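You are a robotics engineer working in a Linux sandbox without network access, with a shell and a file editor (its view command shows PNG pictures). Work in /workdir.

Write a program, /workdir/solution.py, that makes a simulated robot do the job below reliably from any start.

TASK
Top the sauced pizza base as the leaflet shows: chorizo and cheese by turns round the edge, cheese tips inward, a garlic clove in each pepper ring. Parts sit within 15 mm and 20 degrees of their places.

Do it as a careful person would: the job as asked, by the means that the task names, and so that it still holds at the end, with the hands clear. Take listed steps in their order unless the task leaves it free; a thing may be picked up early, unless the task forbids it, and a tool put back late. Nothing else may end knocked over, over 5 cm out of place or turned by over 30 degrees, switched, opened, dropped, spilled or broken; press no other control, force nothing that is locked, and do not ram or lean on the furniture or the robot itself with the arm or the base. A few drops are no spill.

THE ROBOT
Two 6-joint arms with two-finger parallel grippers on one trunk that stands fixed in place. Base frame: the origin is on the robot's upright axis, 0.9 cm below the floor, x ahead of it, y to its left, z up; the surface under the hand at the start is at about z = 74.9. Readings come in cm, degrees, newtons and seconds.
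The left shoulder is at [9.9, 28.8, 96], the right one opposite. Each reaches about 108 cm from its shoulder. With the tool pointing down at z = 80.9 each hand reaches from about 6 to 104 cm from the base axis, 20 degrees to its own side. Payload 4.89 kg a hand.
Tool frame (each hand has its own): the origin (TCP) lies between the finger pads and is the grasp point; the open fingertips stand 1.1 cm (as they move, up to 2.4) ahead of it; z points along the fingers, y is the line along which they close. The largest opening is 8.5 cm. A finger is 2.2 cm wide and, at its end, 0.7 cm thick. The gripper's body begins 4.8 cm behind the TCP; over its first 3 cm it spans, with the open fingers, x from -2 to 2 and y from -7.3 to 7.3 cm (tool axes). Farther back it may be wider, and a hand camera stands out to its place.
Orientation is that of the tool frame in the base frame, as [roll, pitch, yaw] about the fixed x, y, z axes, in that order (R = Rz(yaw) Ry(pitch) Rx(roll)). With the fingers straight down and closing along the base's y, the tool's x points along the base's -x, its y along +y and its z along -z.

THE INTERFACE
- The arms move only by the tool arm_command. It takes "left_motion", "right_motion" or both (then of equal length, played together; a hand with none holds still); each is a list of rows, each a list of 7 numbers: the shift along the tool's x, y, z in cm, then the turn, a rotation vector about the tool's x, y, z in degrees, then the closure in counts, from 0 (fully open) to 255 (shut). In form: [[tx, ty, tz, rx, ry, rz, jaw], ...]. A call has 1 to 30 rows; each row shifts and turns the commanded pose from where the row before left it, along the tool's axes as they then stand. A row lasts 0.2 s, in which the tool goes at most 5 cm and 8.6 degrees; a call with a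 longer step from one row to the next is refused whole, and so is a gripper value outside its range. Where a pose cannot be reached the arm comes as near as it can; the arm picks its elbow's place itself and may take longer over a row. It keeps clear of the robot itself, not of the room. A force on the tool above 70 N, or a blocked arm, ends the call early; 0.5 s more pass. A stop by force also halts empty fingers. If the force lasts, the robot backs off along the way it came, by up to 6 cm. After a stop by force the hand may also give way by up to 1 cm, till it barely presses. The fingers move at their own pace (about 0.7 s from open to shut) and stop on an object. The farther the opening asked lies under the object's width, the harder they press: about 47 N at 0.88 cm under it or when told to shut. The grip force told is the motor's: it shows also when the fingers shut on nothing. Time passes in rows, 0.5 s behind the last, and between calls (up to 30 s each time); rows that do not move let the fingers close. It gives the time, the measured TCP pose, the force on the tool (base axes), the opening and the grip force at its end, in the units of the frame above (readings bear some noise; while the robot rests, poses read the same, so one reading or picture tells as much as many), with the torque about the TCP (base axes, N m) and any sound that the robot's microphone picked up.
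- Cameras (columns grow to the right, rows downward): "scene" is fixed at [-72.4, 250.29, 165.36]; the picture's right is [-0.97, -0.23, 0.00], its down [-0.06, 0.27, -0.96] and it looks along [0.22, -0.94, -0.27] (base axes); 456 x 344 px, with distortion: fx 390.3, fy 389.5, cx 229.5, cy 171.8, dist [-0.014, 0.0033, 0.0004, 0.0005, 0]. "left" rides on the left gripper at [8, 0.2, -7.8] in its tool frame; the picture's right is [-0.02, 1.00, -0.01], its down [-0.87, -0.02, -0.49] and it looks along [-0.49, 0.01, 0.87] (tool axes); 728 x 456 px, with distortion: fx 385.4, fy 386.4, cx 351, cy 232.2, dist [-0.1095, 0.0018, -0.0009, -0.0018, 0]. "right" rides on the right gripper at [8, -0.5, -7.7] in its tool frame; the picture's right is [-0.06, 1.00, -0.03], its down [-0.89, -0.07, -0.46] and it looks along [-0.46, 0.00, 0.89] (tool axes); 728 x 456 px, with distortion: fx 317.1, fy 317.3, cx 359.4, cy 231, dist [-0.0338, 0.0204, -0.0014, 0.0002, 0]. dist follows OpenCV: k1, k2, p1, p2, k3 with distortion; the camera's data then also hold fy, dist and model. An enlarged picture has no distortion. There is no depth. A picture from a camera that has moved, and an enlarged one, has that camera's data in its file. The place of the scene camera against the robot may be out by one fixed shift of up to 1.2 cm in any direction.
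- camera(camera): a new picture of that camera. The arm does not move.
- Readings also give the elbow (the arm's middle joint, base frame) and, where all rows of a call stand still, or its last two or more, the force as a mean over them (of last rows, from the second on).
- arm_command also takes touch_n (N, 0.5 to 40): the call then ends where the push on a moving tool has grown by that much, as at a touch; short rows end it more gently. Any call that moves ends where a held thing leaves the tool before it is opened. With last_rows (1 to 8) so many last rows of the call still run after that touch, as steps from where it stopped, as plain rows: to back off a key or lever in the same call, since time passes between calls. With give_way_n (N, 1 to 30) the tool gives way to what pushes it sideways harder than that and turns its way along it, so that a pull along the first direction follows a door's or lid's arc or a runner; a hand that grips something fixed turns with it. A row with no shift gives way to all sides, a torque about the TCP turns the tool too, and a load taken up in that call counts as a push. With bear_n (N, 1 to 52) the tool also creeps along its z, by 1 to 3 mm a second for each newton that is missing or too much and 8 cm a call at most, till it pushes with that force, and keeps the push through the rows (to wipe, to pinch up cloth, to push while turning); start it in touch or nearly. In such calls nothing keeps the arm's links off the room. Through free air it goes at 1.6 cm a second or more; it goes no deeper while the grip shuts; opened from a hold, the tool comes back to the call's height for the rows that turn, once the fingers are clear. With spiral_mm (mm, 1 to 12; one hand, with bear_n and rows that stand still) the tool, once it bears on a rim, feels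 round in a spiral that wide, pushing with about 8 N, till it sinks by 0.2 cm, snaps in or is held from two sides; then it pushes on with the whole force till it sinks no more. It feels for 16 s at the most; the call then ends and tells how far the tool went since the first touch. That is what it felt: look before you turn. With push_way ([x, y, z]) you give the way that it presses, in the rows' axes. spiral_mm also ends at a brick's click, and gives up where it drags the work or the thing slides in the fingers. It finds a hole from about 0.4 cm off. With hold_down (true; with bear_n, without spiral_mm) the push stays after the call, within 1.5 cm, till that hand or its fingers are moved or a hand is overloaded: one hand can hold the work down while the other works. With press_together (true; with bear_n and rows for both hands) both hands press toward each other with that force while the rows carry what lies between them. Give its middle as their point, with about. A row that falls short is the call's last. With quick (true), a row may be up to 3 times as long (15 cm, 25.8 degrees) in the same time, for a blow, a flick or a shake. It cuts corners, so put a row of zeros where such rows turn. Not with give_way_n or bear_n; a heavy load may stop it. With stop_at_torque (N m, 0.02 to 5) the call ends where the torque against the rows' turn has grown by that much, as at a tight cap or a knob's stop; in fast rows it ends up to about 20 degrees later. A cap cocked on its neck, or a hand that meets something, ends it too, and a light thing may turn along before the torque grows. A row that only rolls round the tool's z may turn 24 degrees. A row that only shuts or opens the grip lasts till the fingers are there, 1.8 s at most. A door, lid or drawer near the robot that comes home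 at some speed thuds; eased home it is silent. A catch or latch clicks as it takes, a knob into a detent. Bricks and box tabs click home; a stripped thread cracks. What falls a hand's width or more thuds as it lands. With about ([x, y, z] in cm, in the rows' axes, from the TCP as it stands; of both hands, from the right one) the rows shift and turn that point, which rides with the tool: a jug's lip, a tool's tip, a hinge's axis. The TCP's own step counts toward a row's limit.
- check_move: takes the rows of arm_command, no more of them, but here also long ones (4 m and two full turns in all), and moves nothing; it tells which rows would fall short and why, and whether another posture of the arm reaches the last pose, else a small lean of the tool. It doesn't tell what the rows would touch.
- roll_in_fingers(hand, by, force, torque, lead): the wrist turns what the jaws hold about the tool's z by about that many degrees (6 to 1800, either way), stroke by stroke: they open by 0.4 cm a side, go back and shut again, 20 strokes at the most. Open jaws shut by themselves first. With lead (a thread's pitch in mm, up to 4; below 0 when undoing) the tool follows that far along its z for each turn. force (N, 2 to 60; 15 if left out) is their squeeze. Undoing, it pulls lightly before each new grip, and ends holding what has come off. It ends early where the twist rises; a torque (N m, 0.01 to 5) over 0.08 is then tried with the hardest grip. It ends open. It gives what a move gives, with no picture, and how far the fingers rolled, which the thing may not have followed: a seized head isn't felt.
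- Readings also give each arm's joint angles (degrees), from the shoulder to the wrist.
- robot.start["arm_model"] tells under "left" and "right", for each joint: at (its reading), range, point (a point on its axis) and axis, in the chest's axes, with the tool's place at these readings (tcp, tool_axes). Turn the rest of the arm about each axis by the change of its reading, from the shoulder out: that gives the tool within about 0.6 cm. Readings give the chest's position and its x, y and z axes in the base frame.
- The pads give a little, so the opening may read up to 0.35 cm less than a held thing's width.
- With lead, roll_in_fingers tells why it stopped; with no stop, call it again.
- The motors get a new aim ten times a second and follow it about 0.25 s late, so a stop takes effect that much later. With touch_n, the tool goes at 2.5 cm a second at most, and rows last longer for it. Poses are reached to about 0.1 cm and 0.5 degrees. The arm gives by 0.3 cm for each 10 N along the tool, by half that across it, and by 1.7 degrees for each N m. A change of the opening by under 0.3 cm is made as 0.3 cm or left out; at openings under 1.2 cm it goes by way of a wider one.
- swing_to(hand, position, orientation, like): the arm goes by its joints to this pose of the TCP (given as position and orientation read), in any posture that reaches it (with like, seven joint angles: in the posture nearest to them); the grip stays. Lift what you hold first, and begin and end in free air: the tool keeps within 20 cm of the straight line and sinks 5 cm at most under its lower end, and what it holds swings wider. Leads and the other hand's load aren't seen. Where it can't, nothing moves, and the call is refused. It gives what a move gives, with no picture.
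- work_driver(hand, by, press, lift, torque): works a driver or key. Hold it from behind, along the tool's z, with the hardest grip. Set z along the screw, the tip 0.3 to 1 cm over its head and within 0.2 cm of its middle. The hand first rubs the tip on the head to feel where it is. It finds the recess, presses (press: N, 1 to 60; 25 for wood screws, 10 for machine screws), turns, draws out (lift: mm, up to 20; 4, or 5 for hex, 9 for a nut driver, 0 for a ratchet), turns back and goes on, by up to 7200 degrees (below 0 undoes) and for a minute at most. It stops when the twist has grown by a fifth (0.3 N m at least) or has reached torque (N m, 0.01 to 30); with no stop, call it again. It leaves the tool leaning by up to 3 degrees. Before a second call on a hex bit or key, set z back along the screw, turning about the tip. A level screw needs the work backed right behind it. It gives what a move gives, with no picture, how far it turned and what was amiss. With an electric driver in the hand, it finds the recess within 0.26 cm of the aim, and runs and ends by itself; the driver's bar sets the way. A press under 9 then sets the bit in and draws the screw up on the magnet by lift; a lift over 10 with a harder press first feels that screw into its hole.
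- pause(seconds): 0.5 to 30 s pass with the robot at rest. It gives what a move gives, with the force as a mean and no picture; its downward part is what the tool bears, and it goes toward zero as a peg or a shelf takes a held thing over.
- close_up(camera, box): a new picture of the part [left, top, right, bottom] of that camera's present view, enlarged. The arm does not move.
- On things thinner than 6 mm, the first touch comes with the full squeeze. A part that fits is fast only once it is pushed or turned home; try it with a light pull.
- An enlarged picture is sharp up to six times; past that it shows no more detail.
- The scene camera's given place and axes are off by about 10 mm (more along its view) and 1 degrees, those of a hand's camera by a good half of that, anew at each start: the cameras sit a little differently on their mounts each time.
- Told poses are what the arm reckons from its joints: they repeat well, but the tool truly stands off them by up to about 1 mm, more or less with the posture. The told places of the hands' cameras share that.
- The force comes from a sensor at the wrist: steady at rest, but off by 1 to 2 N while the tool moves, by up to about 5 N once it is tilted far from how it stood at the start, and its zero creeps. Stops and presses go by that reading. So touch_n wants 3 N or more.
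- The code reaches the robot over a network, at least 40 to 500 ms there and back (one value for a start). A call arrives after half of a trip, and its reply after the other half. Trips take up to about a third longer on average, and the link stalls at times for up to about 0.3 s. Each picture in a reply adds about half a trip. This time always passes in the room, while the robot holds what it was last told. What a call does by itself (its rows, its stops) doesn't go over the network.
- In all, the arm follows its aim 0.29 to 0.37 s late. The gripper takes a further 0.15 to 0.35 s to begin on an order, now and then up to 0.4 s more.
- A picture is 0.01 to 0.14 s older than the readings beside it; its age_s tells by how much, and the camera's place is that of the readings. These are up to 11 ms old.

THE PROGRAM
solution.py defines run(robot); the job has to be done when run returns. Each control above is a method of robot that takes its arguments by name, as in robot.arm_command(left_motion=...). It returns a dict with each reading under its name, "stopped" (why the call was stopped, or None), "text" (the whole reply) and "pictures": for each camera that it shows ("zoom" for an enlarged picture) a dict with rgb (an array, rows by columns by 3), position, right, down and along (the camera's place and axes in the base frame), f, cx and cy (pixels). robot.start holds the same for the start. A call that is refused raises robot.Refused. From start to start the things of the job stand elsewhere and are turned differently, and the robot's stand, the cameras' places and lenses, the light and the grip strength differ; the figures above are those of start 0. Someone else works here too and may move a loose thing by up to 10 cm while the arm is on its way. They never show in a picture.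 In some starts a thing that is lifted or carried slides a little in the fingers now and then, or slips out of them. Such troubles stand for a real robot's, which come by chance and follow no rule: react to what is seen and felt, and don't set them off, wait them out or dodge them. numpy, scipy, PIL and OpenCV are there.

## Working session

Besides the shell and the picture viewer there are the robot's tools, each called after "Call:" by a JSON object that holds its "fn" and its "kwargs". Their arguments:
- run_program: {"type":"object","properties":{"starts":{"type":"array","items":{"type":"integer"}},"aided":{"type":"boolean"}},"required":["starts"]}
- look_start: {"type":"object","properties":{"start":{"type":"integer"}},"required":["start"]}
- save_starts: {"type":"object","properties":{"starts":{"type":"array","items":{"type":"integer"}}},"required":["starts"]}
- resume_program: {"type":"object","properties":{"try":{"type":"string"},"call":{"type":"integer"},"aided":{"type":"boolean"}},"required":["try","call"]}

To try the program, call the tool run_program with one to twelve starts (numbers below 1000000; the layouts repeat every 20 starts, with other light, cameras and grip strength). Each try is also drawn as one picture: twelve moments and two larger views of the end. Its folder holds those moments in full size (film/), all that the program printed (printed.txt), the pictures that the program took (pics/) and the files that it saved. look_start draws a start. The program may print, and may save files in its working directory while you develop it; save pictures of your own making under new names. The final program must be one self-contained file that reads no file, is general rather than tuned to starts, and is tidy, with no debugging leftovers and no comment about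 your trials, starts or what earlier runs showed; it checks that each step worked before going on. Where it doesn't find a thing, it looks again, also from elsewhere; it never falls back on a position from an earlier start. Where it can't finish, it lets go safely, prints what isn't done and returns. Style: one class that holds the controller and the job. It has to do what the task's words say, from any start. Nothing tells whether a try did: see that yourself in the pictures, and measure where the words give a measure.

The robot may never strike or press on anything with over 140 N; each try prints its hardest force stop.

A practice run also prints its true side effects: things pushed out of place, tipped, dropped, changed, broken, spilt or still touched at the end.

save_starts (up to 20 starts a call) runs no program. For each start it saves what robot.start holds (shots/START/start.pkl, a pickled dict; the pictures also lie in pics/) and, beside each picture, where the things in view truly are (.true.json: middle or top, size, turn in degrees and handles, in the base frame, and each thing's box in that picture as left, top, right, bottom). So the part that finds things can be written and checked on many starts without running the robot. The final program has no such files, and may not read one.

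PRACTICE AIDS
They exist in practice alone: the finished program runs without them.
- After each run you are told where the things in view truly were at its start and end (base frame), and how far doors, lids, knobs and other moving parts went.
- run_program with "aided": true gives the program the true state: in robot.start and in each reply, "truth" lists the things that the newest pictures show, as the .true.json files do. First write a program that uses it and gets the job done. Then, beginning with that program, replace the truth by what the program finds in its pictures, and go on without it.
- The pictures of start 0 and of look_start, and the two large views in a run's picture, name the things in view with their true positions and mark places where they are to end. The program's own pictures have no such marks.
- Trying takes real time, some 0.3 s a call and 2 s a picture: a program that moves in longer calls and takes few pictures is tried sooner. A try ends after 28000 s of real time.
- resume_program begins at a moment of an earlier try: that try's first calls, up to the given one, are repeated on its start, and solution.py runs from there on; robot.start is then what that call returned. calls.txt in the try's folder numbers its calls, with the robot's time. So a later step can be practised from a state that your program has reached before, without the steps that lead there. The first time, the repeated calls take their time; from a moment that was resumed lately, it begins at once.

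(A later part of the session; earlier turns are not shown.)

View /workdir/dev/mont0.png

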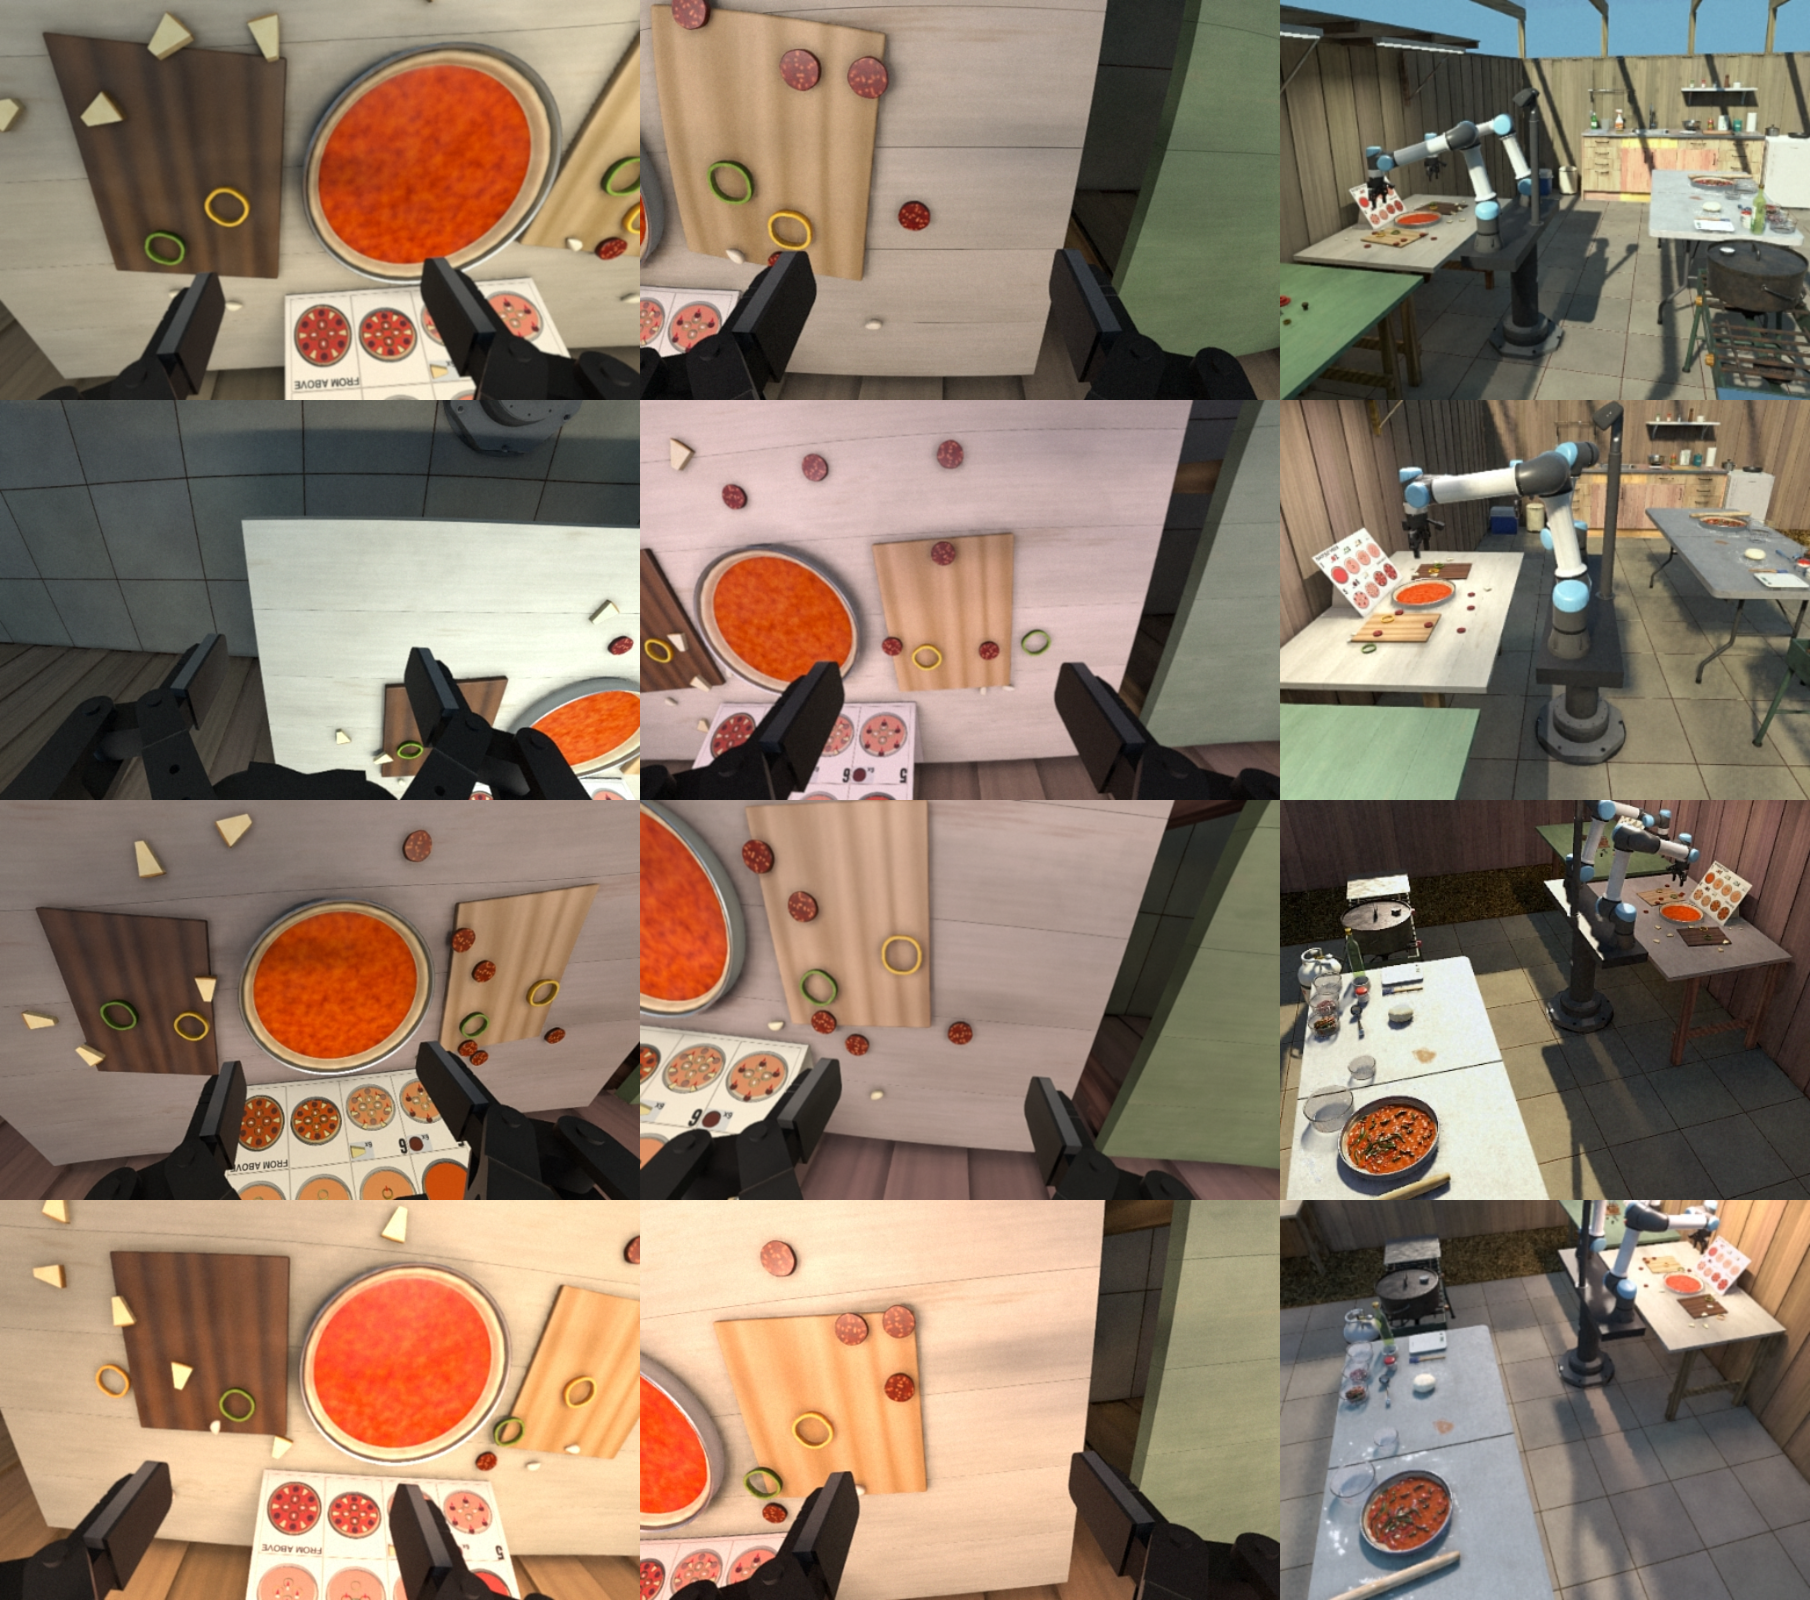

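View /workdir/dev/mont1.png

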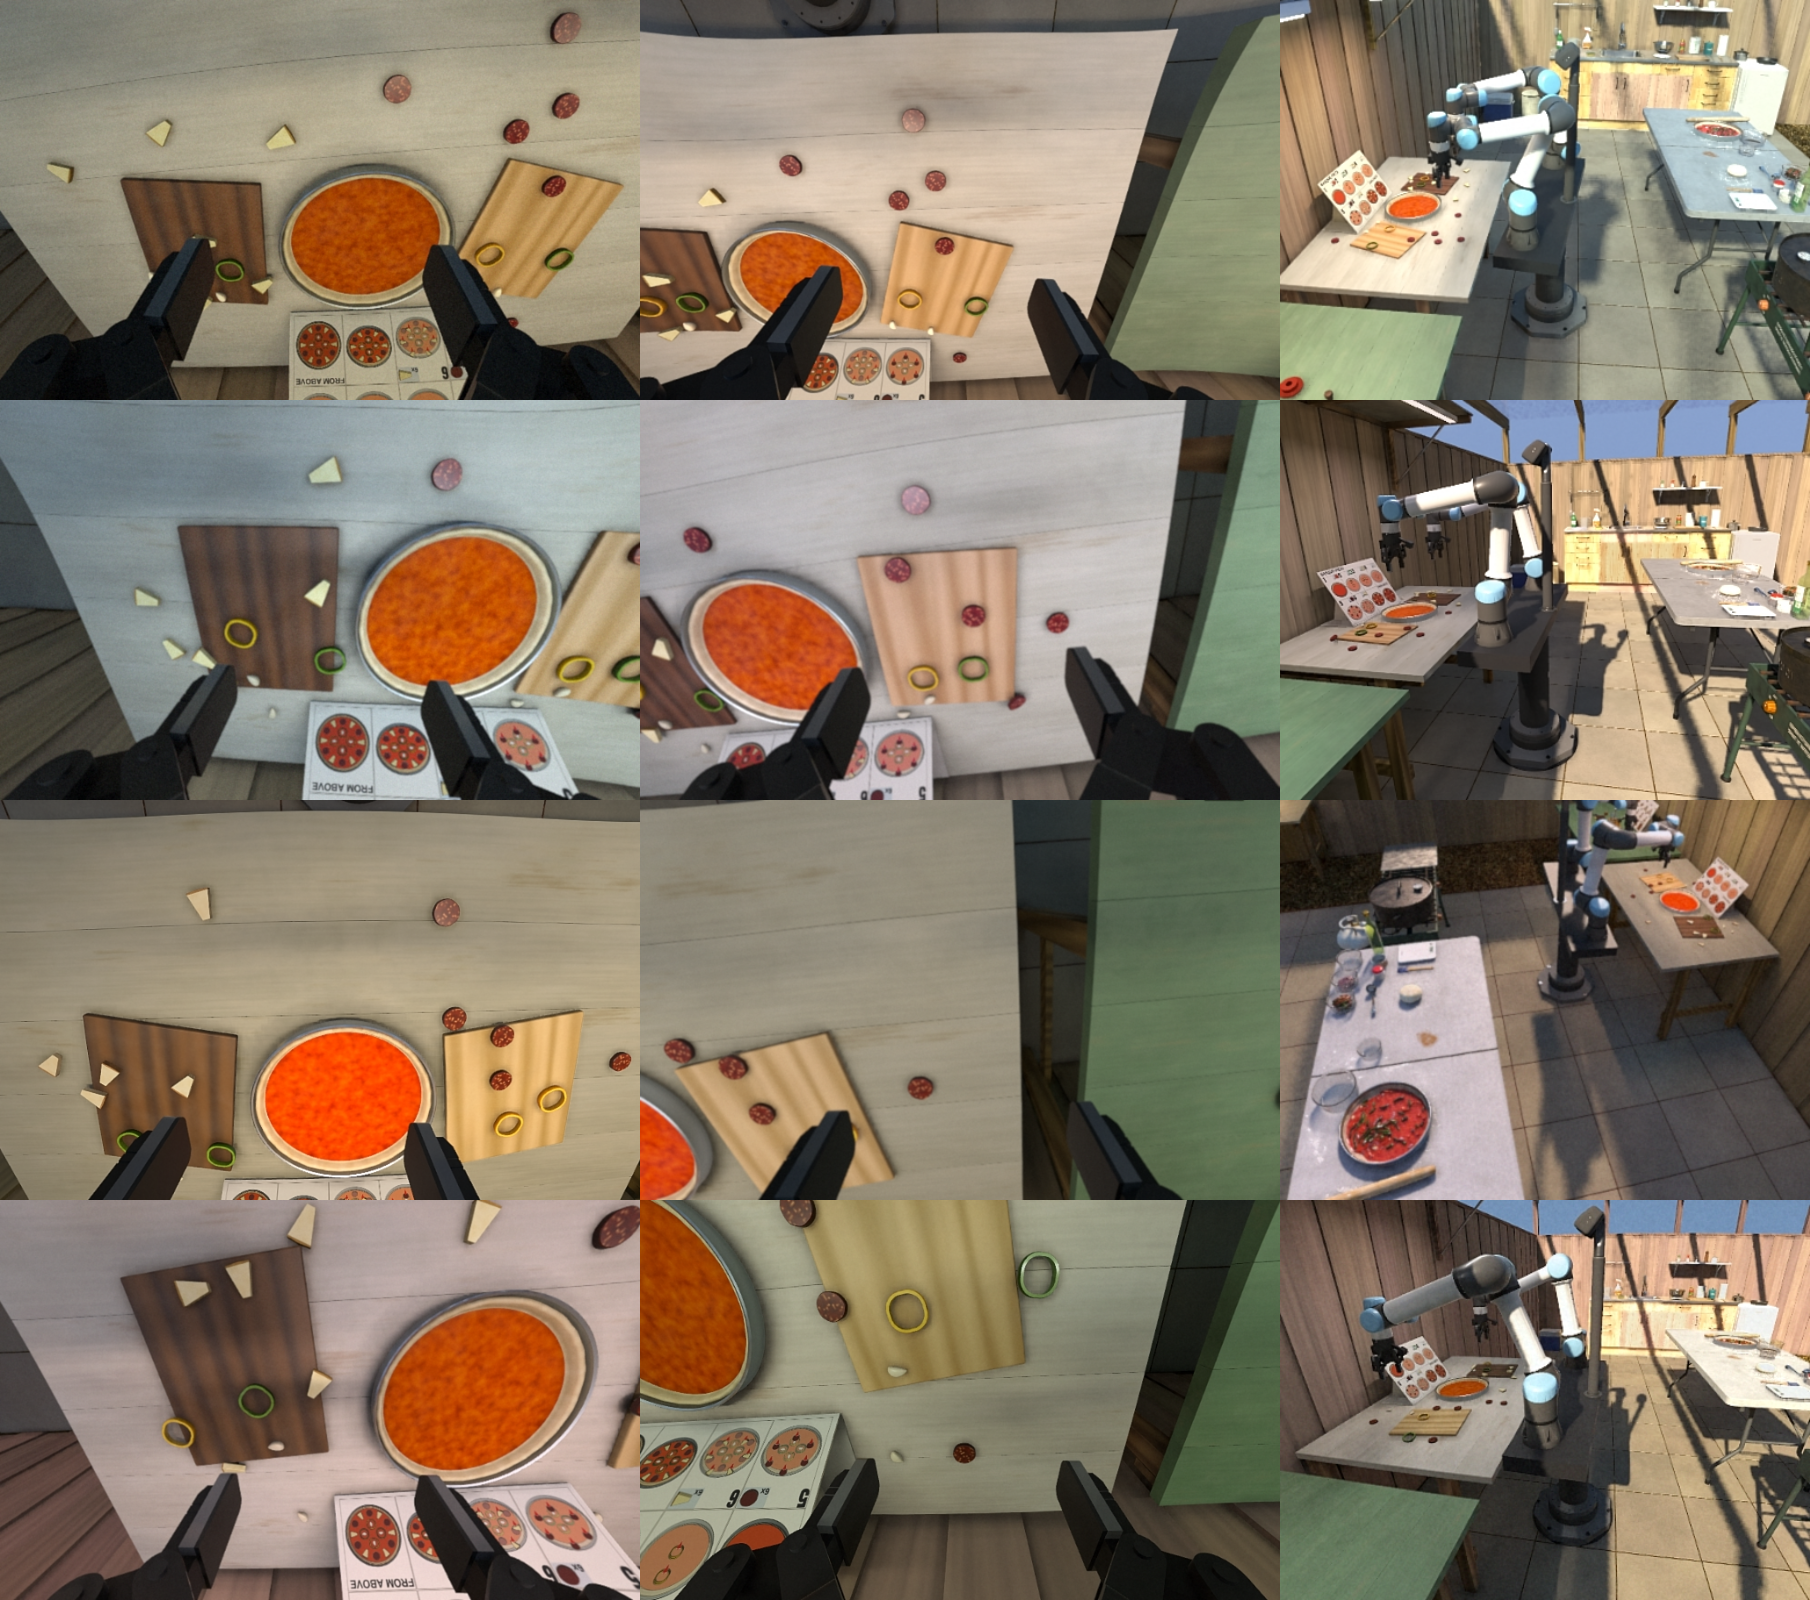

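```bash
cd /workdir; cat > dev/base.py <<'E'
import numpy as np, cv2, pickle
from scipy.spatial.transform import Rotation as Rot
DOWN=np.diag([-1.,1,-1])
def tool(yaw=0,lean=0,lean_dir=None):
    # lean: fingers swing toward lean_dir (azimuth)
    if lean_dir is None: lean_dir=yaw
    a=np.radians(lean_dir)
    ax=np.array([np.sin(a),-np.cos(a),0])
    return Rot.from_rotvec(ax*np.radians(lean)).as_matrix()@Rot.from_euler('z',yaw,degrees=True).as_matrix()@DOWN
class B:
    def __init__(s,robot):
        s.r=robot; s.last=robot.start; s.jaw={'left':0,'right':0}
    def pose(s,h):
        return np.array(s.last[h+'_position'],float),Rot.from_euler('xyz',s.last[h+'_orientation'],degrees=True).as_matrix()
    def rows(s,h,way,step=4.5):
        p,R=s.pose(h); rows=[]
        for q,Q in way:
            q=np.array(q,float)
            rv=Rot.from_matrix(R.T@Q).as_rotvec(degrees=True)
            n=max(1,int(np.ceil(max(np.linalg.norm(q-p)/step,np.linalg.norm(rv)/8))))
            d=(q-p)/n; dR=Rot.from_rotvec(rv/n,degrees=True).as_matrix()
            for i in range(n):
                rows.append([*map(float,R.T@d),*map(float,rv/n),s.jaw[h]]); R=R@dR
            p=q
        return rows
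    def move(s,h,*way,step=4.5,**kw):
        rows=s.rows(h,way,step)
        for i in range(0,len(rows),30):
            s.last=s.r.arm_command(**{h+'_motion':rows[i:i+30]},**kw)
            if s.last['stopped']: print('stopped',s.last['stopped']); break
        return s.last
    def grip(s,h,j,n=1):
        s.jaw[h]=j
        s.last=s.r.arm_command(**{h+'_motion':[[0,0,0,0,0,0,j]]*n})
        return s.last
E
cat dev/base.py > solution.py; cat >> solution.py <<'E'
def run(robot):
    b=B(robot)
    print(robot.start.get('truth'))
    p,R=b.pose('left'); b.move('left',([55,45,110],tool()))
    r=b.move('right',([60,-10,110],tool()),([78,-5,106],tool(0,22)))
    print(r['text'], r.keys(), r['pictures'].keys())
    r=robot.camera(camera='right'); print(r['text'],r.keys()); print(r.get('truth'))
    r=robot.close_up(camera='right',box=[150,20,600,300]); print(r['text'], {k:v for k,v in r['pictures']['zoom'].items() if k!='rgb'}, r['pictures']['zoom']['rgb'].shape)
    r=b.move('right',([80,-5,112],tool(0,30)))
    r=robot.camera(camera='right')
    r=robot.close_up(camera='right',box=[150,20,600,300])
    for j in (50,100,130,160,190,220,255):
        r=b.grip('right',j); print(j,r['right_finger_gap'],r['right_grasp_force'],r['clock'])
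    r=robot.camera(camera='right')
    print(robot.check_move(right_motion=[[0,0,60,0,0,0,0]]))
E
```

```text
(no output)
```

Call:
{"fn": "run_program", "kwargs": {"starts": [0,2], "aided": true}}

```text
start 0: the program ran to its end; ended at 16 s after 16 calls; force stops 0; side effects: none; picture: runs/003_start0/film.png
truly, at the start (base frame, cm): chorizo slice middle [61.8, 38.3, 76.6], turned 92.0 degrees; sheep cheese piece middle [54.8, -22.4, 76.1], turned -170.0 degrees; chorizo slice middle [60.8, 31.9, 76.6], turned -177.0 degrees; sheep cheese piece middle [50.3, -7.3, 75.4], turned 69.0 degrees; sheep cheese piece middle [54.2, -32.1, 76.4], turned 130.0 degrees; chorizo slice middle [77.8, 41.6, 75.3], turned -120.0 degrees; sheep cheese piece middle [60.0, -52.3, 75.4], turned -68.0 degrees; chorizo slice middle [54.5, 22.0, 76.6], turned -142.0 degrees; sheep cheese piece middle [60.6, -41.2, 76.6], turned 111.0 degrees; chorizo slice middle [84.2, 24.4, 76.6], turned 157.0 degrees; green pepper ring middle [78.7, -39.7, 76.6], turned -115.0 degrees; garlic clove middle [96.4, 34.3, 75.5], turned -80.0 degrees; yellow pepper ring middle [72.9, -29.9, 76.6], turned 134.0 degrees; garlic clove middle [91.9, -33.1, 75.5], turned 74.0 degrees; green pepper ring middle [72.4, 21.2, 76.6], turned 85.0 degrees; garlic clove middle [82.7, 18.4, 76.8], turned -141.0 degrees
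truly, at the end (base frame, cm): chorizo slice middle [61.8, 38.3, 76.6], turned 92.0 degrees; chorizo slice middle [60.8, 31.9, 76.6], turned -177.0 degrees; chorizo slice middle [77.8, 41.6, 75.3], turned -120.0 degrees; chorizo slice middle [54.5, 22.0, 76.6], turned -142.0 degrees; chorizo slice middle [84.2, 24.4, 76.6], turned 157.0 degrees; garlic clove middle [96.4, 34.3, 75.5], turned -80.0 degrees; garlic clove middle [91.9, -33.1, 75.5], turned 74.0 degrees; green pepper ring middle [72.4, 21.2, 76.6], turned 85.0 degrees; garlic clove middle [82.7, 18.4, 76.8], turned -141.0 degrees; yellow pepper ring middle [78.8, 26.8, 76.6], turned 171.0 degrees; garlic clove middle [88.5, -41.5, 75.5], turned 87.0 degrees; leaflet middle [99.4, -4.5, 87.5], turned -90.0 degrees; sauced pizza base middle [71.4, -4.9, 76.6], turned -76.0 degrees; maple topping board middle [70.4, 25.5, 75.5], turned -102.0 degrees
': 506.3, 'cx': 338.5, 'cy': 340.7, 'age_s': 0.049} (453, 728, 3)
50 6.83 0.1 7.3
100 5.24 0.2 8.9
130 4.23 0.1 10.2
160 3.24 0.0 11.6
190 2.12 0.0 12.9
220 1.13 0.0 14.2
255 0.0 33.9 15.6
{'stopped': None, 'text': 'right hand would fall short: row 1 (row 1: joint 3 at its end (1 is at the shoulder); short by 17.0 cm and 0.0 degrees; no clear posture reaches the last pose from here)', 'right hand would fall short': 'row 1 (row 1: joint 3 at its end (1 is at the shoulder); short by 17.0 cm and 0.0 degrees; no clear posture reaches the last pose from here)', 'truth': [{'name': 'chorizo slice', 'centre': [61.8, 38.3, 76.6], 'size': [3.8, 3.8, 0.8], 'yaw': 92.0, 'tilt': 0, 'foot_top_z': [76.1, 77.0]}, {'name': 'chorizo slice', 'centre': [60.8, 31.9, 76.6], 'size': [3.8, 3.8, 0.8], 'yaw': -177.0, 'tilt': 0, 'foot_top_z': [76.1, 77.0]}, {'name': 'chorizo slice', 'centre':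 [77.8, 41.6, 75.3], 'size': [3.8, 3.8, 0.8], 'yaw': -120.0, 'tilt': 0, 'foot_top_z': [74.9, 75.7]}, {'name': 'chorizo slice', 'centre': [54.5, 22.0, 76.6], 'size': [3.8, 3.8, 0.8], 'yaw': -142.0, 'tilt': 0, 'foot_top_z': [76.1, 77.0]}, {'name': 'chorizo slice', 'centre': [84.2, 24.4, 76.6], 'size': [3.8, 3.8, 0.8], 'yaw': 157.0, 'tilt': 0, 'foot_top_z': [76.1, 77.0]}, {'name': 'garlic clove', 'centre': [96.4, 34.3, 75.5], 'size': [2.6, 1.5, 1.2], 'yaw': -80.0, 'tilt': 0, 'foot_top_z': [74.9, 76.1]}, {'name': 'garlic clove', 'centre': [91.9, -33.1, 75.5], 'size': [2.6, 1.5, 1.2], 'yaw': 74.0, 'tilt': 0, 'foot_top_z': [74.9, 76.1]}, {'name': 'green pepper ring', 'centre': [72.4, 21.2, 76.6], 'size': [5.5, 5.2, 0.9], 'yaw': 85.0, 'tilt': 0, 'foot_top_z': [76.1, 77.1]}, {'name': 'garlic clove', 'centre': [82.7, 18.4, 76.8], 'size': [2.6, 1.5, 1.2], 'yaw': -141.0, 'tilt': 0, 'foot_top_z': [76.1, 77.4]}, {'name': 'yellow pepper ring', 'centre': [78.8, 26.8, 76.6], 'size': [5.5, 5.2, 0.9], 'yaw': 171.0, 'tilt': 0, 'foot_top_z': [76.1, 77.1]}, {'name': 'garlic clove', 'centre': [88.5, -41.5, 75.5], 'size': [2.6, 1.5, 1.2], 'yaw': 87.0, 'tilt': 0, 'foot_top_z': [74.9, 76.1]}, {'name': 'leaflet', 'centre': [99.4, -4.5, 87.5], 'size': [40.0, 18.4, 25.3], 'yaw': -90.0, 'tilt': 0, 'foot_top_z': [74.9, 100.2]}, {'name': 'sauced pizza base', 'centre': [71.4, -4.9, 76.6], 'size': [30.7, 30.7, 3.4], 'yaw': -76.0, 'tilt': 0, 'foot_top_z': [74.9, 78.3]}, {'name': 'maple topping board', 'centre': [70.4, 25.5, 75.5], 'size': [23.8, 30.1, 1.2], 'yaw': -102.0, 'tilt': 0, 'foot_top_z': [74.9, 76.1]}], 'pictures': {}}

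start 2: the program ran to its end; ended at 15 s after 16 calls; force stops 0; side effects: none; picture: runs/003_start2/film.png
truly, at the start (base frame, cm): chorizo slice middle [78.0, 16.3, 74.9], turned -120.0 degrees; sheep cheese piece middle [71.1, -50.4, 75.0], turned 26.0 degrees; chorizo slice middle [56.5, 10.1, 74.9], turned 66.0 degrees; sheep cheese piece middle [40.8, -20.3, 73.8], turned -66.0 degrees; chorizo slice middle [43.9, 2.1, 73.8], turned -12.0 degrees; sheep cheese piece middle [61.0, -28.0, 75.0], turned 171.0 degrees; chorizo slice middle [82.1, 20.6, 73.8], turned 174.0 degrees; chorizo slice middle [78.5, 36.2, 73.8], turned 111.0 degrees; sheep cheese piece middle [43.4, -31.6, 73.8], turned 4.0 degrees; chorizo slice middle [62.0, 15.1, 74.9], turned -104.0 degrees; sheep cheese piece middle [64.5, -55.5, 73.8], turned -100.0 degrees; yellow pepper ring middle [67.2, -32.0, 75.0], turned -51.0 degrees; garlic clove middle [91.9, 23.3, 74.0], turned -54.0 degrees; green pepper ring middle [64.1, -42.4, 75.0], turned -171.0 degrees; yellow pepper ring middle [67.1, 27.6, 75.0], turned -89.0 degrees; garlic clove middle [80.0, 8.0, 74.0], turned 103.0 degrees
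truly, at the end (base frame, cm): chorizo slice middle [78.0, 16.3, 74.9], turned -120.0 degrees; chorizo slice middle [56.5, 10.1, 74.9], turned 66.0 degrees; chorizo slice middle [82.1, 20.6, 73.8], turned 174.0 degrees; chorizo slice middle [78.5, 36.2, 73.8], turned 111.0 degrees; chorizo slice middle [62.0, 15.1, 74.9], turned -104.0 degrees; yellow pepper ring middle [67.2, -32.0, 75.0], turned -51.0 degrees; garlic clove middle [91.9, 23.3, 74.0], turned -54.0 degrees; green pepper ring middle [64.1, -42.4, 75.0], turned -171.0 degrees; garlic clove middle [85.4, -35.0, 74.0], turned -116.0 degrees; yellow pepper ring middle [67.1, 27.6, 75.0], turned -89.0 degrees; garlic clove middle [80.0, 8.0, 74.0], turned 103.0 degrees; green pepper ring middle [72.6, 16.1, 75.0], turned -39.0 degrees; garlic clove middle [92.1, -36.5, 74.0], turned 132.0 degrees; leaflet middle [92.6, -8.6, 86.8], turned -90.0 degrees; sauced pizza base middle [64.3, -8.8, 75.0], turned -103.0 degrees; maple topping board middle [64.5, 20.3, 73.9], turned -86.0 degrees
 at the shoulder); short by 16.8 cm and 0.0 degrees; no clear posture reaches the last pose from here)', 'right hand would fall short': 'row 1 (row 1: joint 3 at its end (1 is at the shoulder); short by 16.8 cm and 0.0 degrees; no clear posture reaches the last pose from here)', 'truth': [{'name': 'chorizo slice', 'centre': [78.0, 16.3, 74.9], 'size': [3.7, 3.7, 0.8], 'yaw': -120.0, 'tilt': 0, 'foot_top_z': [74.5, 75.3]}, {'name': 'chorizo slice', 'centre': [56.5, 10.1, 74.9], 'size': [3.7, 3.7, 0.8], 'yaw': 66.0, 'tilt': 0, 'foot_top_z': [74.5, 75.3]}, {'name': 'chorizo slice', 'centre': [82.1, 20.6, 73.8], 'size': [3.7, 3.7, 0.8], 'yaw': 174.0, 'tilt': 0, 'foot_top_z': [73.4, 74.2]}, {'name': 'chorizo slice', 'centre': [78.5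, 36.2, 73.8], 'size': [3.7, 3.7, 0.8], 'yaw': 111.0, 'tilt': 0, 'foot_top_z': [73.4, 74.2]}, {'name': 'chorizo slice', 'centre': [62.0, 15.1, 74.9], 'size': [3.7, 3.7, 0.8], 'yaw': -104.0, 'tilt': 0, 'foot_top_z': [74.5, 75.3]}, {'name': 'yellow pepper ring', 'centre': [67.2, -32.0, 75.0], 'size': [5.3, 5.0, 0.9], 'yaw': -51.0, 'tilt': 0, 'foot_top_z': [74.5, 75.4]}, {'name': 'garlic clove', 'centre': [91.9, 23.3, 74.0], 'size': [2.5, 1.5, 1.2], 'yaw': -54.0, 'tilt': 0, 'foot_top_z': [73.4, 74.6]}, {'name': 'green pepper ring', 'centre': [64.1, -42.4, 75.0], 'size': [5.3, 5.0, 0.9], 'yaw': -171.0, 'tilt': 0, 'foot_top_z': [74.5, 75.4]}, {'name': 'garlic clove', 'centre': [85.4, -35.0, 74.0], 'size': [2.5, 1.5, 1.2], 'yaw': -116.0, 'tilt': 0, 'foot_top_z': [73.4, 74.6]}, {'name': 'yellow pepper ring', 'centre': [67.1, 27.6, 75.0], 'size': [5.3, 5.0, 0.9], 'yaw': -89.0, 'tilt': 0, 'foot_top_z': [74.5, 75.4]}, {'name': 'garlic clove', 'centre': [80.0, 8.0, 74.0], 'size': [2.5, 1.5, 1.2], 'yaw': 103.0, 'tilt': 0, 'foot_top_z': [73.4, 74.6]}, {'name': 'green pepper ring', 'centre': [72.6, 16.1, 75.0], 'size': [5.3, 5.0, 0.9], 'yaw': -39.0, 'tilt': 0, 'foot_top_z': [74.5, 75.4]}, {'name': 'garlic clove', 'centre': [92.1, -36.5, 74.0], 'size': [2.5, 1.5, 1.2], 'yaw': 132.0, 'tilt': 0, 'foot_top_z': [73.4, 74.6]}, {'name': 'leaflet', 'centre': [92.6, -8.6, 86.8], 'size': [42.6, 19.5, 26.9], 'yaw': -90.0, 'tilt': 0, 'foot_top_z': [73.4, 100.2]}, {'name': 'sauced pizza base', 'centre': [64.3, -8.8, 75.0], 'size': [29.6, 29.6, 3.3], 'yaw': -103.0, 'tilt': 0, 'foot_top_z': [73.4, 76.7]}, {'name': 'maple topping board', 'centre': [64.5, 20.3, 73.9], 'size': [21.0, 28.0, 1.2], 'yaw': -86.0, 'tilt': 0, 'foot_top_z': [73.4, 74.5]}], 'pictures': {}}
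```

```bash
cd /workdir; ls runs/003_start0 runs/003_start0/pics; cat runs/003_start0/calls.txt | cut -c1-200; grep -v "'name'" runs/003_start0/printed.txt | cut -c1-900
```

```text
runs/003_start0:
calls.txt
film
film.png
pics
printed.txt
solution.py

runs/003_start0/pics:
000_left.json
000_left.png
000_right.json
000_right.png
000_scene.json
000_scene.png
003_right.json
003_right.png
004_zoom.json
004_zoom.png
007_right.json
007_right.png
008_zoom.json
008_zoom.png
017_right.json
017_right.png
1 1.5 s arm_command
2 4.0 s arm_command
3 4.1 s camera
4 4.2 s close_up
5 5.4 s arm_command
6 5.5 s camera
7 5.7 s close_up
8 7.3 s arm_command
9 8.9 s arm_command
10 10.2 s arm_command
11 11.6 s arm_command
12 12.9 s arm_command
13 14.2 s arm_command
14 15.6 s arm_command
15 15.6 s camera
16 15.8 s check_move
clock: 4.0
left_position: [54.98, 45.03, 109.99]
left_orientation: [180.0, 0.0, -180.0]
left_force: [-0.2, 0.1, -0.2]
left_wrist_torque: [-0.01, -0.04, 0.03]
left_finger_gap: 8.51
left_grasp_force: 0.0
left_joint angles: [-19.4, -2.4, 0.0, 98.6, 96.3, 90.0, -19.4]
left_elbow: [4.59, 40.81, 138.5]
right_position: [77.95, -4.99, 106.02]
right_orientation: [-179.9, 21.7, 179.9]
right_force: [1.3, 0.0, 0.5]
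right_wrist_torque: [0.03, 0.16, -0.01]
right_finger_gap: 8.51
right_grasp_force: 0.0
right_joint angles: [19.9, 34.0, 0.0, 65.1, 119.6, 97.4, 18.7]
right_elbow: [28.09, -33.19, 131.21]
right joints allow a turn about the tool's z of: [150.0, -190.0]
chest position: [0.01, 0.02, 95.98]
chest axes: [[1.0, 0.0001, 0.0], [-0.0001, 1.0, 0.0], [0.0, 0.0, 1.0]] dict_keys(['stopped', 'text', 'clock', 'left_position', 'left_orientation', 'left_force', 'left_wrist_torque', 'left_finger_gap', 'left_grasp_force', 'left_joint angles', 'left_elbow', 'right_position', 'right_orientation', 'right_force', 'right_wrist_torque', 'right_finger_gap', 'right_grasp_force', 'right_joint angles', 'right_elbow', "right joints allow a turn about the tool's z of", 'chest position', 'chest axes', 'truth', 'pictures']) dict_keys([])
taken dict_keys(['stopped', 'text', 'taken', 'truth', 'pictures'])
1.60 times; it has an f, cx and cy of its own {'position': array([ 67.77,  -5.5 , 110.23]), 'right': array([0.0498, 0.9974, 0.0515]), 'down': array([ 0.6534, -0.0716,  0.7536]), 'along': array([ 0.7553, -0.0039, -0.6553]), 'f': 506.3, 'cx': 338.5, 'cy': 340.7, 'age_s': 0.049} (453, 728, 3)
50 6.83 0.1 7.3
100 5.24 0.2 8.9
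130 4.23 0.1 10.2
160 3.24 0.0 11.6
190 2.12 0.0 12.9
220 1.13 0.0 14.2
255 0.0 33.9 15.6
```

View /workdir/runs/003_start0/film.png

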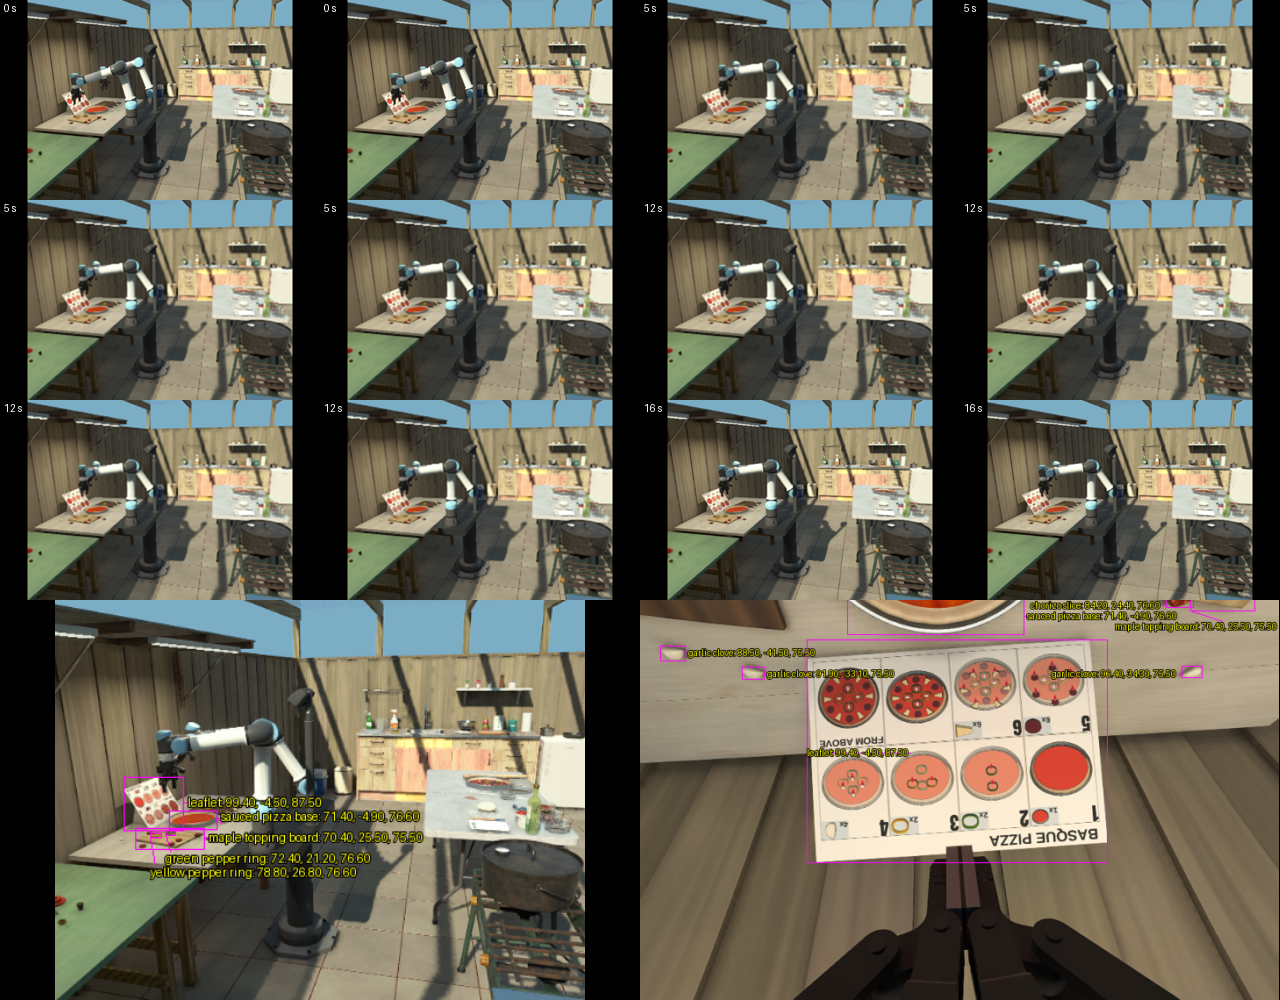

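```bash
cd /workdir; cat dev/base.py > solution.py; cat >> solution.py <<'E'
def proj(pic,P):
    P=np.atleast_2d(P)-pic['position']
    c=P@np.array([pic['right'],pic['down'],pic['along']]).T
    K=np.array([[pic['f'],0,pic['cx']],[0,pic.get('fy',pic['f']),pic['cy']],[0,0,1]])
    return cv2.projectPoints(c,np.zeros(3),np.zeros(3),K,np.array(pic.get('dist',np.zeros(5)),float))[0][:,0]
def run(robot):
    b=B(robot)
    b.move('left',([55,45,110],tool()))
    b.move('right',([60,-10,110],tool()),([72,-5,106],tool(0,22)))
    r=robot.camera(camera='right')
    T={t['name']:t for t in r['truth']}
    if 'leaflet' not in T:
        b.move('right',([78,-5,110],tool(0,35)))
        r=robot.camera(camera='right')
        T={t['name']:t for t in r['truth']}
    L=T['leaflet']; print(L['centre'],L['size'],L['yaw'])
    c=np.array(L['centre'])
    b.move('right',(c+[-19,0,16],tool(0,22)))
    r=robot.camera(camera='right'); pic=r['pictures']['right']
    w,d,h=L['size']
    def P(u,v): return c+[(0.5-v)*d,(0.5-u)*w,(0.5-v)*h]
    def zoom(u0,v0,u1,v1):
        q=proj(pic,np.array([P(u,v) for u in (u0,u1) for v in (v0,v1)]))
        lo=np.maximum(q.min(0),0); hi=np.minimum(q.max(0),[727,455])
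        robot.close_up(camera='right',box=[int(x) for x in (*lo,*hi)])
    zoom(-.02,-.02,1.02,1.02)
    zoom(.5,.55,1,1)
    zoom(0,.55,.5,1)
    zoom(.5,.1,1,.55)
    zoom(0,.1,.5,.55)
    zoom(.75,.62,1,1)
E
```

```text
(no output)
```

Call:
{"fn": "run_program", "kwargs": {"starts": [0,1,22], "aided": true}}

```text
start 0: the program ran to its end; ended at 6 s after 11 calls; force stops 0; side effects: none; picture: runs/004_start0/film.png
truly, at the start (base frame, cm): chorizo slice middle [61.8, 38.3, 76.6], turned 92.0 degrees; sheep cheese piece middle [54.8, -22.4, 76.1], turned -170.0 degrees; chorizo slice middle [60.8, 31.9, 76.6], turned -177.0 degrees; sheep cheese piece middle [50.3, -7.3, 75.4], turned 69.0 degrees; sheep cheese piece middle [54.2, -32.1, 76.4], turned 130.0 degrees; chorizo slice middle [77.8, 41.6, 75.3], turned -120.0 degrees; sheep cheese piece middle [60.0, -52.3, 75.4], turned -68.0 degrees; chorizo slice middle [54.5, 22.0, 76.6], turned -142.0 degrees; sheep cheese piece middle [60.6, -41.2, 76.6], turned 111.0 degrees; chorizo slice middle [84.2, 24.4, 76.6], turned 157.0 degrees; green pepper ring middle [78.7, -39.7, 76.6], turned -115.0 degrees; garlic clove middle [96.4, 34.3, 75.5], turned -80.0 degrees; yellow pepper ring middle [72.9, -29.9, 76.6], turned 134.0 degrees; garlic clove middle [91.9, -33.1, 75.5], turned 74.0 degrees; green pepper ring middle [72.4, 21.2, 76.6], turned 85.0 degrees; garlic clove middle [82.7, 18.4, 76.8], turned -141.0 degrees
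truly, at the end (base frame, cm): chorizo slice middle [61.8, 38.3, 76.6], turned 92.0 degrees; chorizo slice middle [60.8, 31.9, 76.6], turned -177.0 degrees; chorizo slice middle [77.8, 41.6, 75.3], turned -120.0 degrees; chorizo slice middle [54.5, 22.0, 76.6], turned -142.0 degrees; chorizo slice middle [84.2, 24.4, 76.6], turned 157.0 degrees; garlic clove middle [96.4, 34.3, 75.5], turned -80.0 degrees; yellow pepper ring middle [72.9, -29.9, 76.6], turned 134.0 degrees; garlic clove middle [91.9, -33.1, 75.5], turned 74.0 degrees; green pepper ring middle [72.4, 21.2, 76.6], turned 85.0 degrees; garlic clove middle [82.7, 18.4, 76.8], turned -141.0 degrees; yellow pepper ring middle [78.8, 26.8, 76.6], turned 171.0 degrees; garlic clove middle [88.5, -41.5, 75.5], turned 87.0 degrees; leaflet middle [99.4, -4.5, 87.5], turned -90.0 degrees; sauced pizza base middle [71.4, -4.9, 76.6], turned -76.0 degrees; maple topping board middle [70.4, 25.5, 75.5], turned -102.0 degrees; walnut topping board middle [69.6, -34.7, 75.5], turned -99.0 degrees
[99.4, -4.5, 87.5] [40.0, 18.4, 25.3] -90.0

start 1: the program crashed; ended at 9 s after 5 calls; force stops 0; side effects: none; picture: runs/004_start1/film.png
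truly, at the start (base frame, cm): chorizo slice middle [52.1, 5.8, 74.0], turned 141.0 degrees; sheep cheese piece middle [105.6, -32.6, 74.1], turned -18.0 degrees; chorizo slice middle [81.4, 15.3, 75.3], turned 60.0 degrees; sheep cheese piece middle [49.7, -14.8, 74.1], turned 144.0 degrees; chorizo slice middle [55.7, -7.8, 74.0], turned -99.0 degrees; sheep cheese piece middle [81.7, -54.1, 74.1], turned 22.0 degrees; chorizo slice middle [82.2, 32.6, 75.3], turned 149.0 degrees; sheep cheese piece middle [81.3, -26.5, 75.4], turned -175.0 degrees; chorizo slice middle [64.6, 24.3, 75.3], turned -137.0 degrees; sheep cheese piece middle [91.7, -26.0, 75.4], turned -136.0 degrees; chorizo slice middle [50.7, 25.3, 74.0], turned -3.0 degrees; sheep cheese piece middle [86.9, -44.9, 75.4], turned 131.0 degrees; green pepper ring middle [81.3, 41.4, 74.1], turned -44.0 degrees; garlic clove middle [91.6, 37.4, 74.3], turned 91.0 degrees; yellow pepper ring middle [83.6, 21.4, 75.4], turned 130.0 degrees; garlic clove middle [89.1, -19.6, 74.2], turned 175.0 degrees
truly, at the end (base frame, cm): chorizo slice middle [52.1, 5.8, 74.0], turned 141.0 degrees; sheep cheese piece middle [105.6, -32.6, 74.1], turned -18.0 degrees; chorizo slice middle [81.4, 15.3, 75.3], turned 60.0 degrees; sheep cheese piece middle [49.7, -14.8, 74.1], turned 144.0 degrees; chorizo slice middle [55.7, -7.8, 74.0], turned -99.0 degrees; sheep cheese piece middle [81.7, -54.1, 74.1], turned 22.0 degrees; chorizo slice middle [82.2, 32.6, 75.3], turned 149.0 degrees; sheep cheese piece middle [81.3, -26.5, 75.4], turned -175.0 degrees; chorizo slice middle [64.6, 24.3, 75.3], turned -137.0 degrees; sheep cheese piece middle [91.7, -26.0, 75.4], turned -136.0 degrees; chorizo slice middle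 [50.7, 25.3, 74.0], turned -3.0 degrees; sheep cheese piece middle [86.9, -44.9, 75.4], turned 131.0 degrees; green pepper ring middle [81.3, 41.4, 74.1], turned -44.0 degrees; garlic clove middle [91.6, 37.4, 74.3], turned 91.0 degrees; yellow pepper ring middle [83.6, 21.4, 75.4], turned 130.0 degrees; garlic clove middle [89.1, -19.6, 74.2], turned 175.0 degrees
Traceback (most recent call last):
  File "solution.py", line 51, in run
    L=T['leaflet']; print(L['centre'],L['size'],L['yaw'])
      ~^^^^^^^^^^^
KeyError: 'leaflet'

start 22: the program ran to its end; ended at 6 s after 11 calls; force stops 0; side effects: none; picture: runs/004_start22/film.png
truly, at the start (base frame, cm): chorizo slice middle [78.0, 16.3, 74.9], turned -120.0 degrees; sheep cheese piece middle [71.1, -50.4, 75.0], turned 26.0 degrees; chorizo slice middle [56.5, 10.1, 74.9], turned 66.0 degrees; chorizo slice middle [43.9, 2.1, 73.8], turned -12.0 degrees; sheep cheese piece middle [61.0, -28.0, 75.0], turned 171.0 degrees; chorizo slice middle [82.1, 20.7, 73.8], turned 174.0 degrees; chorizo slice middle [78.5, 36.2, 73.8], turned 111.0 degrees; chorizo slice middle [62.0, 15.1, 74.9], turned -104.0 degrees; sheep cheese piece middle [64.5, -55.5, 73.8], turned -100.0 degrees; yellow pepper ring middle [67.2, -31.9, 75.0], turned -51.0 degrees; garlic clove middle [91.9, 23.3, 74.0], turned -54.0 degrees; green pepper ring middle [64.1, -42.3, 75.0], turned -171.0 degrees; garlic clove middle [85.4, -35.0, 74.0], turned -116.0 degrees; yellow pepper ring middle [67.1, 27.6, 75.0], turned -89.0 degrees; garlic clove middle [80.0, 8.0, 74.0], turned 103.0 degrees; green pepper ring middle [72.6, 16.2, 75.0], turned -39.0 degrees
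truly, at the end (base frame, cm): chorizo slice middle [78.0, 16.3, 74.9], turned -120.0 degrees; chorizo slice middle [56.5, 10.1, 74.9], turned 66.0 degrees; chorizo slice middle [43.9, 2.1, 73.8], turned -12.0 degrees; chorizo slice middle [82.1, 20.7, 73.8], turned 174.0 degrees; chorizo slice middle [78.5, 36.2, 73.8], turned 111.0 degrees; chorizo slice middle [62.0, 15.1, 74.9], turned -104.0 degrees; yellow pepper ring middle [67.2, -31.9, 75.0], turned -51.0 degrees; garlic clove middle [91.9, 23.3, 74.0], turned -54.0 degrees; garlic clove middle [85.4, -35.0, 74.0], turned -116.0 degrees; yellow pepper ring middle [67.1, 27.6, 75.0], turned -89.0 degrees; garlic clove middle [80.0, 8.0, 74.0], turned 103.0 degrees; green pepper ring middle [72.6, 16.2, 75.0], turned -39.0 degrees; garlic clove middle [92.1, -36.5, 74.0], turned 132.0 degrees; leaflet middle [92.6, -8.6, 86.8], turned -90.0 degrees; sauced pizza base middle [64.3, -8.7, 75.0], turned -103.0 degrees; maple topping board middle [64.5, 20.4, 73.9], turned -86.0 degrees
[92.6, -8.6, 86.8] [42.6, 19.5, 26.9] -90.0
```

```bash
cd /workdir; python3 - <<'E'
import cv2,glob,numpy as np
for s in (0,22):
    fs=sorted(glob.glob(f'runs/004_start{s}/pics/*zoom.png'))
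    ims=[cv2.imread(f)[::-1,::-1] for f in fs]; print([i.shape for i in ims])
    out=np.zeros((3*600,2*730,3),np.uint8)
    for k,i in enumerate(ims):
        sc=min(1,600/i.shape[0]); i=cv2.resize(i,None,fx=sc,fy=sc)
        out[k//2*600:k//2*600+i.shape[0],k%2*730:k%2*730+i.shape[1]]=i
    cv2.imwrite(f'dev/leaf{s}.png',out)
E
```

```text
[(453, 728, 3), (453, 728, 3), (453, 728, 3), (453, 728, 3), (453, 728, 3), (453, 728, 3)]
[(453, 728, 3), (453, 728, 3), (453, 728, 3), (453, 728, 3), (453, 728, 3), (453, 728, 3)]
```

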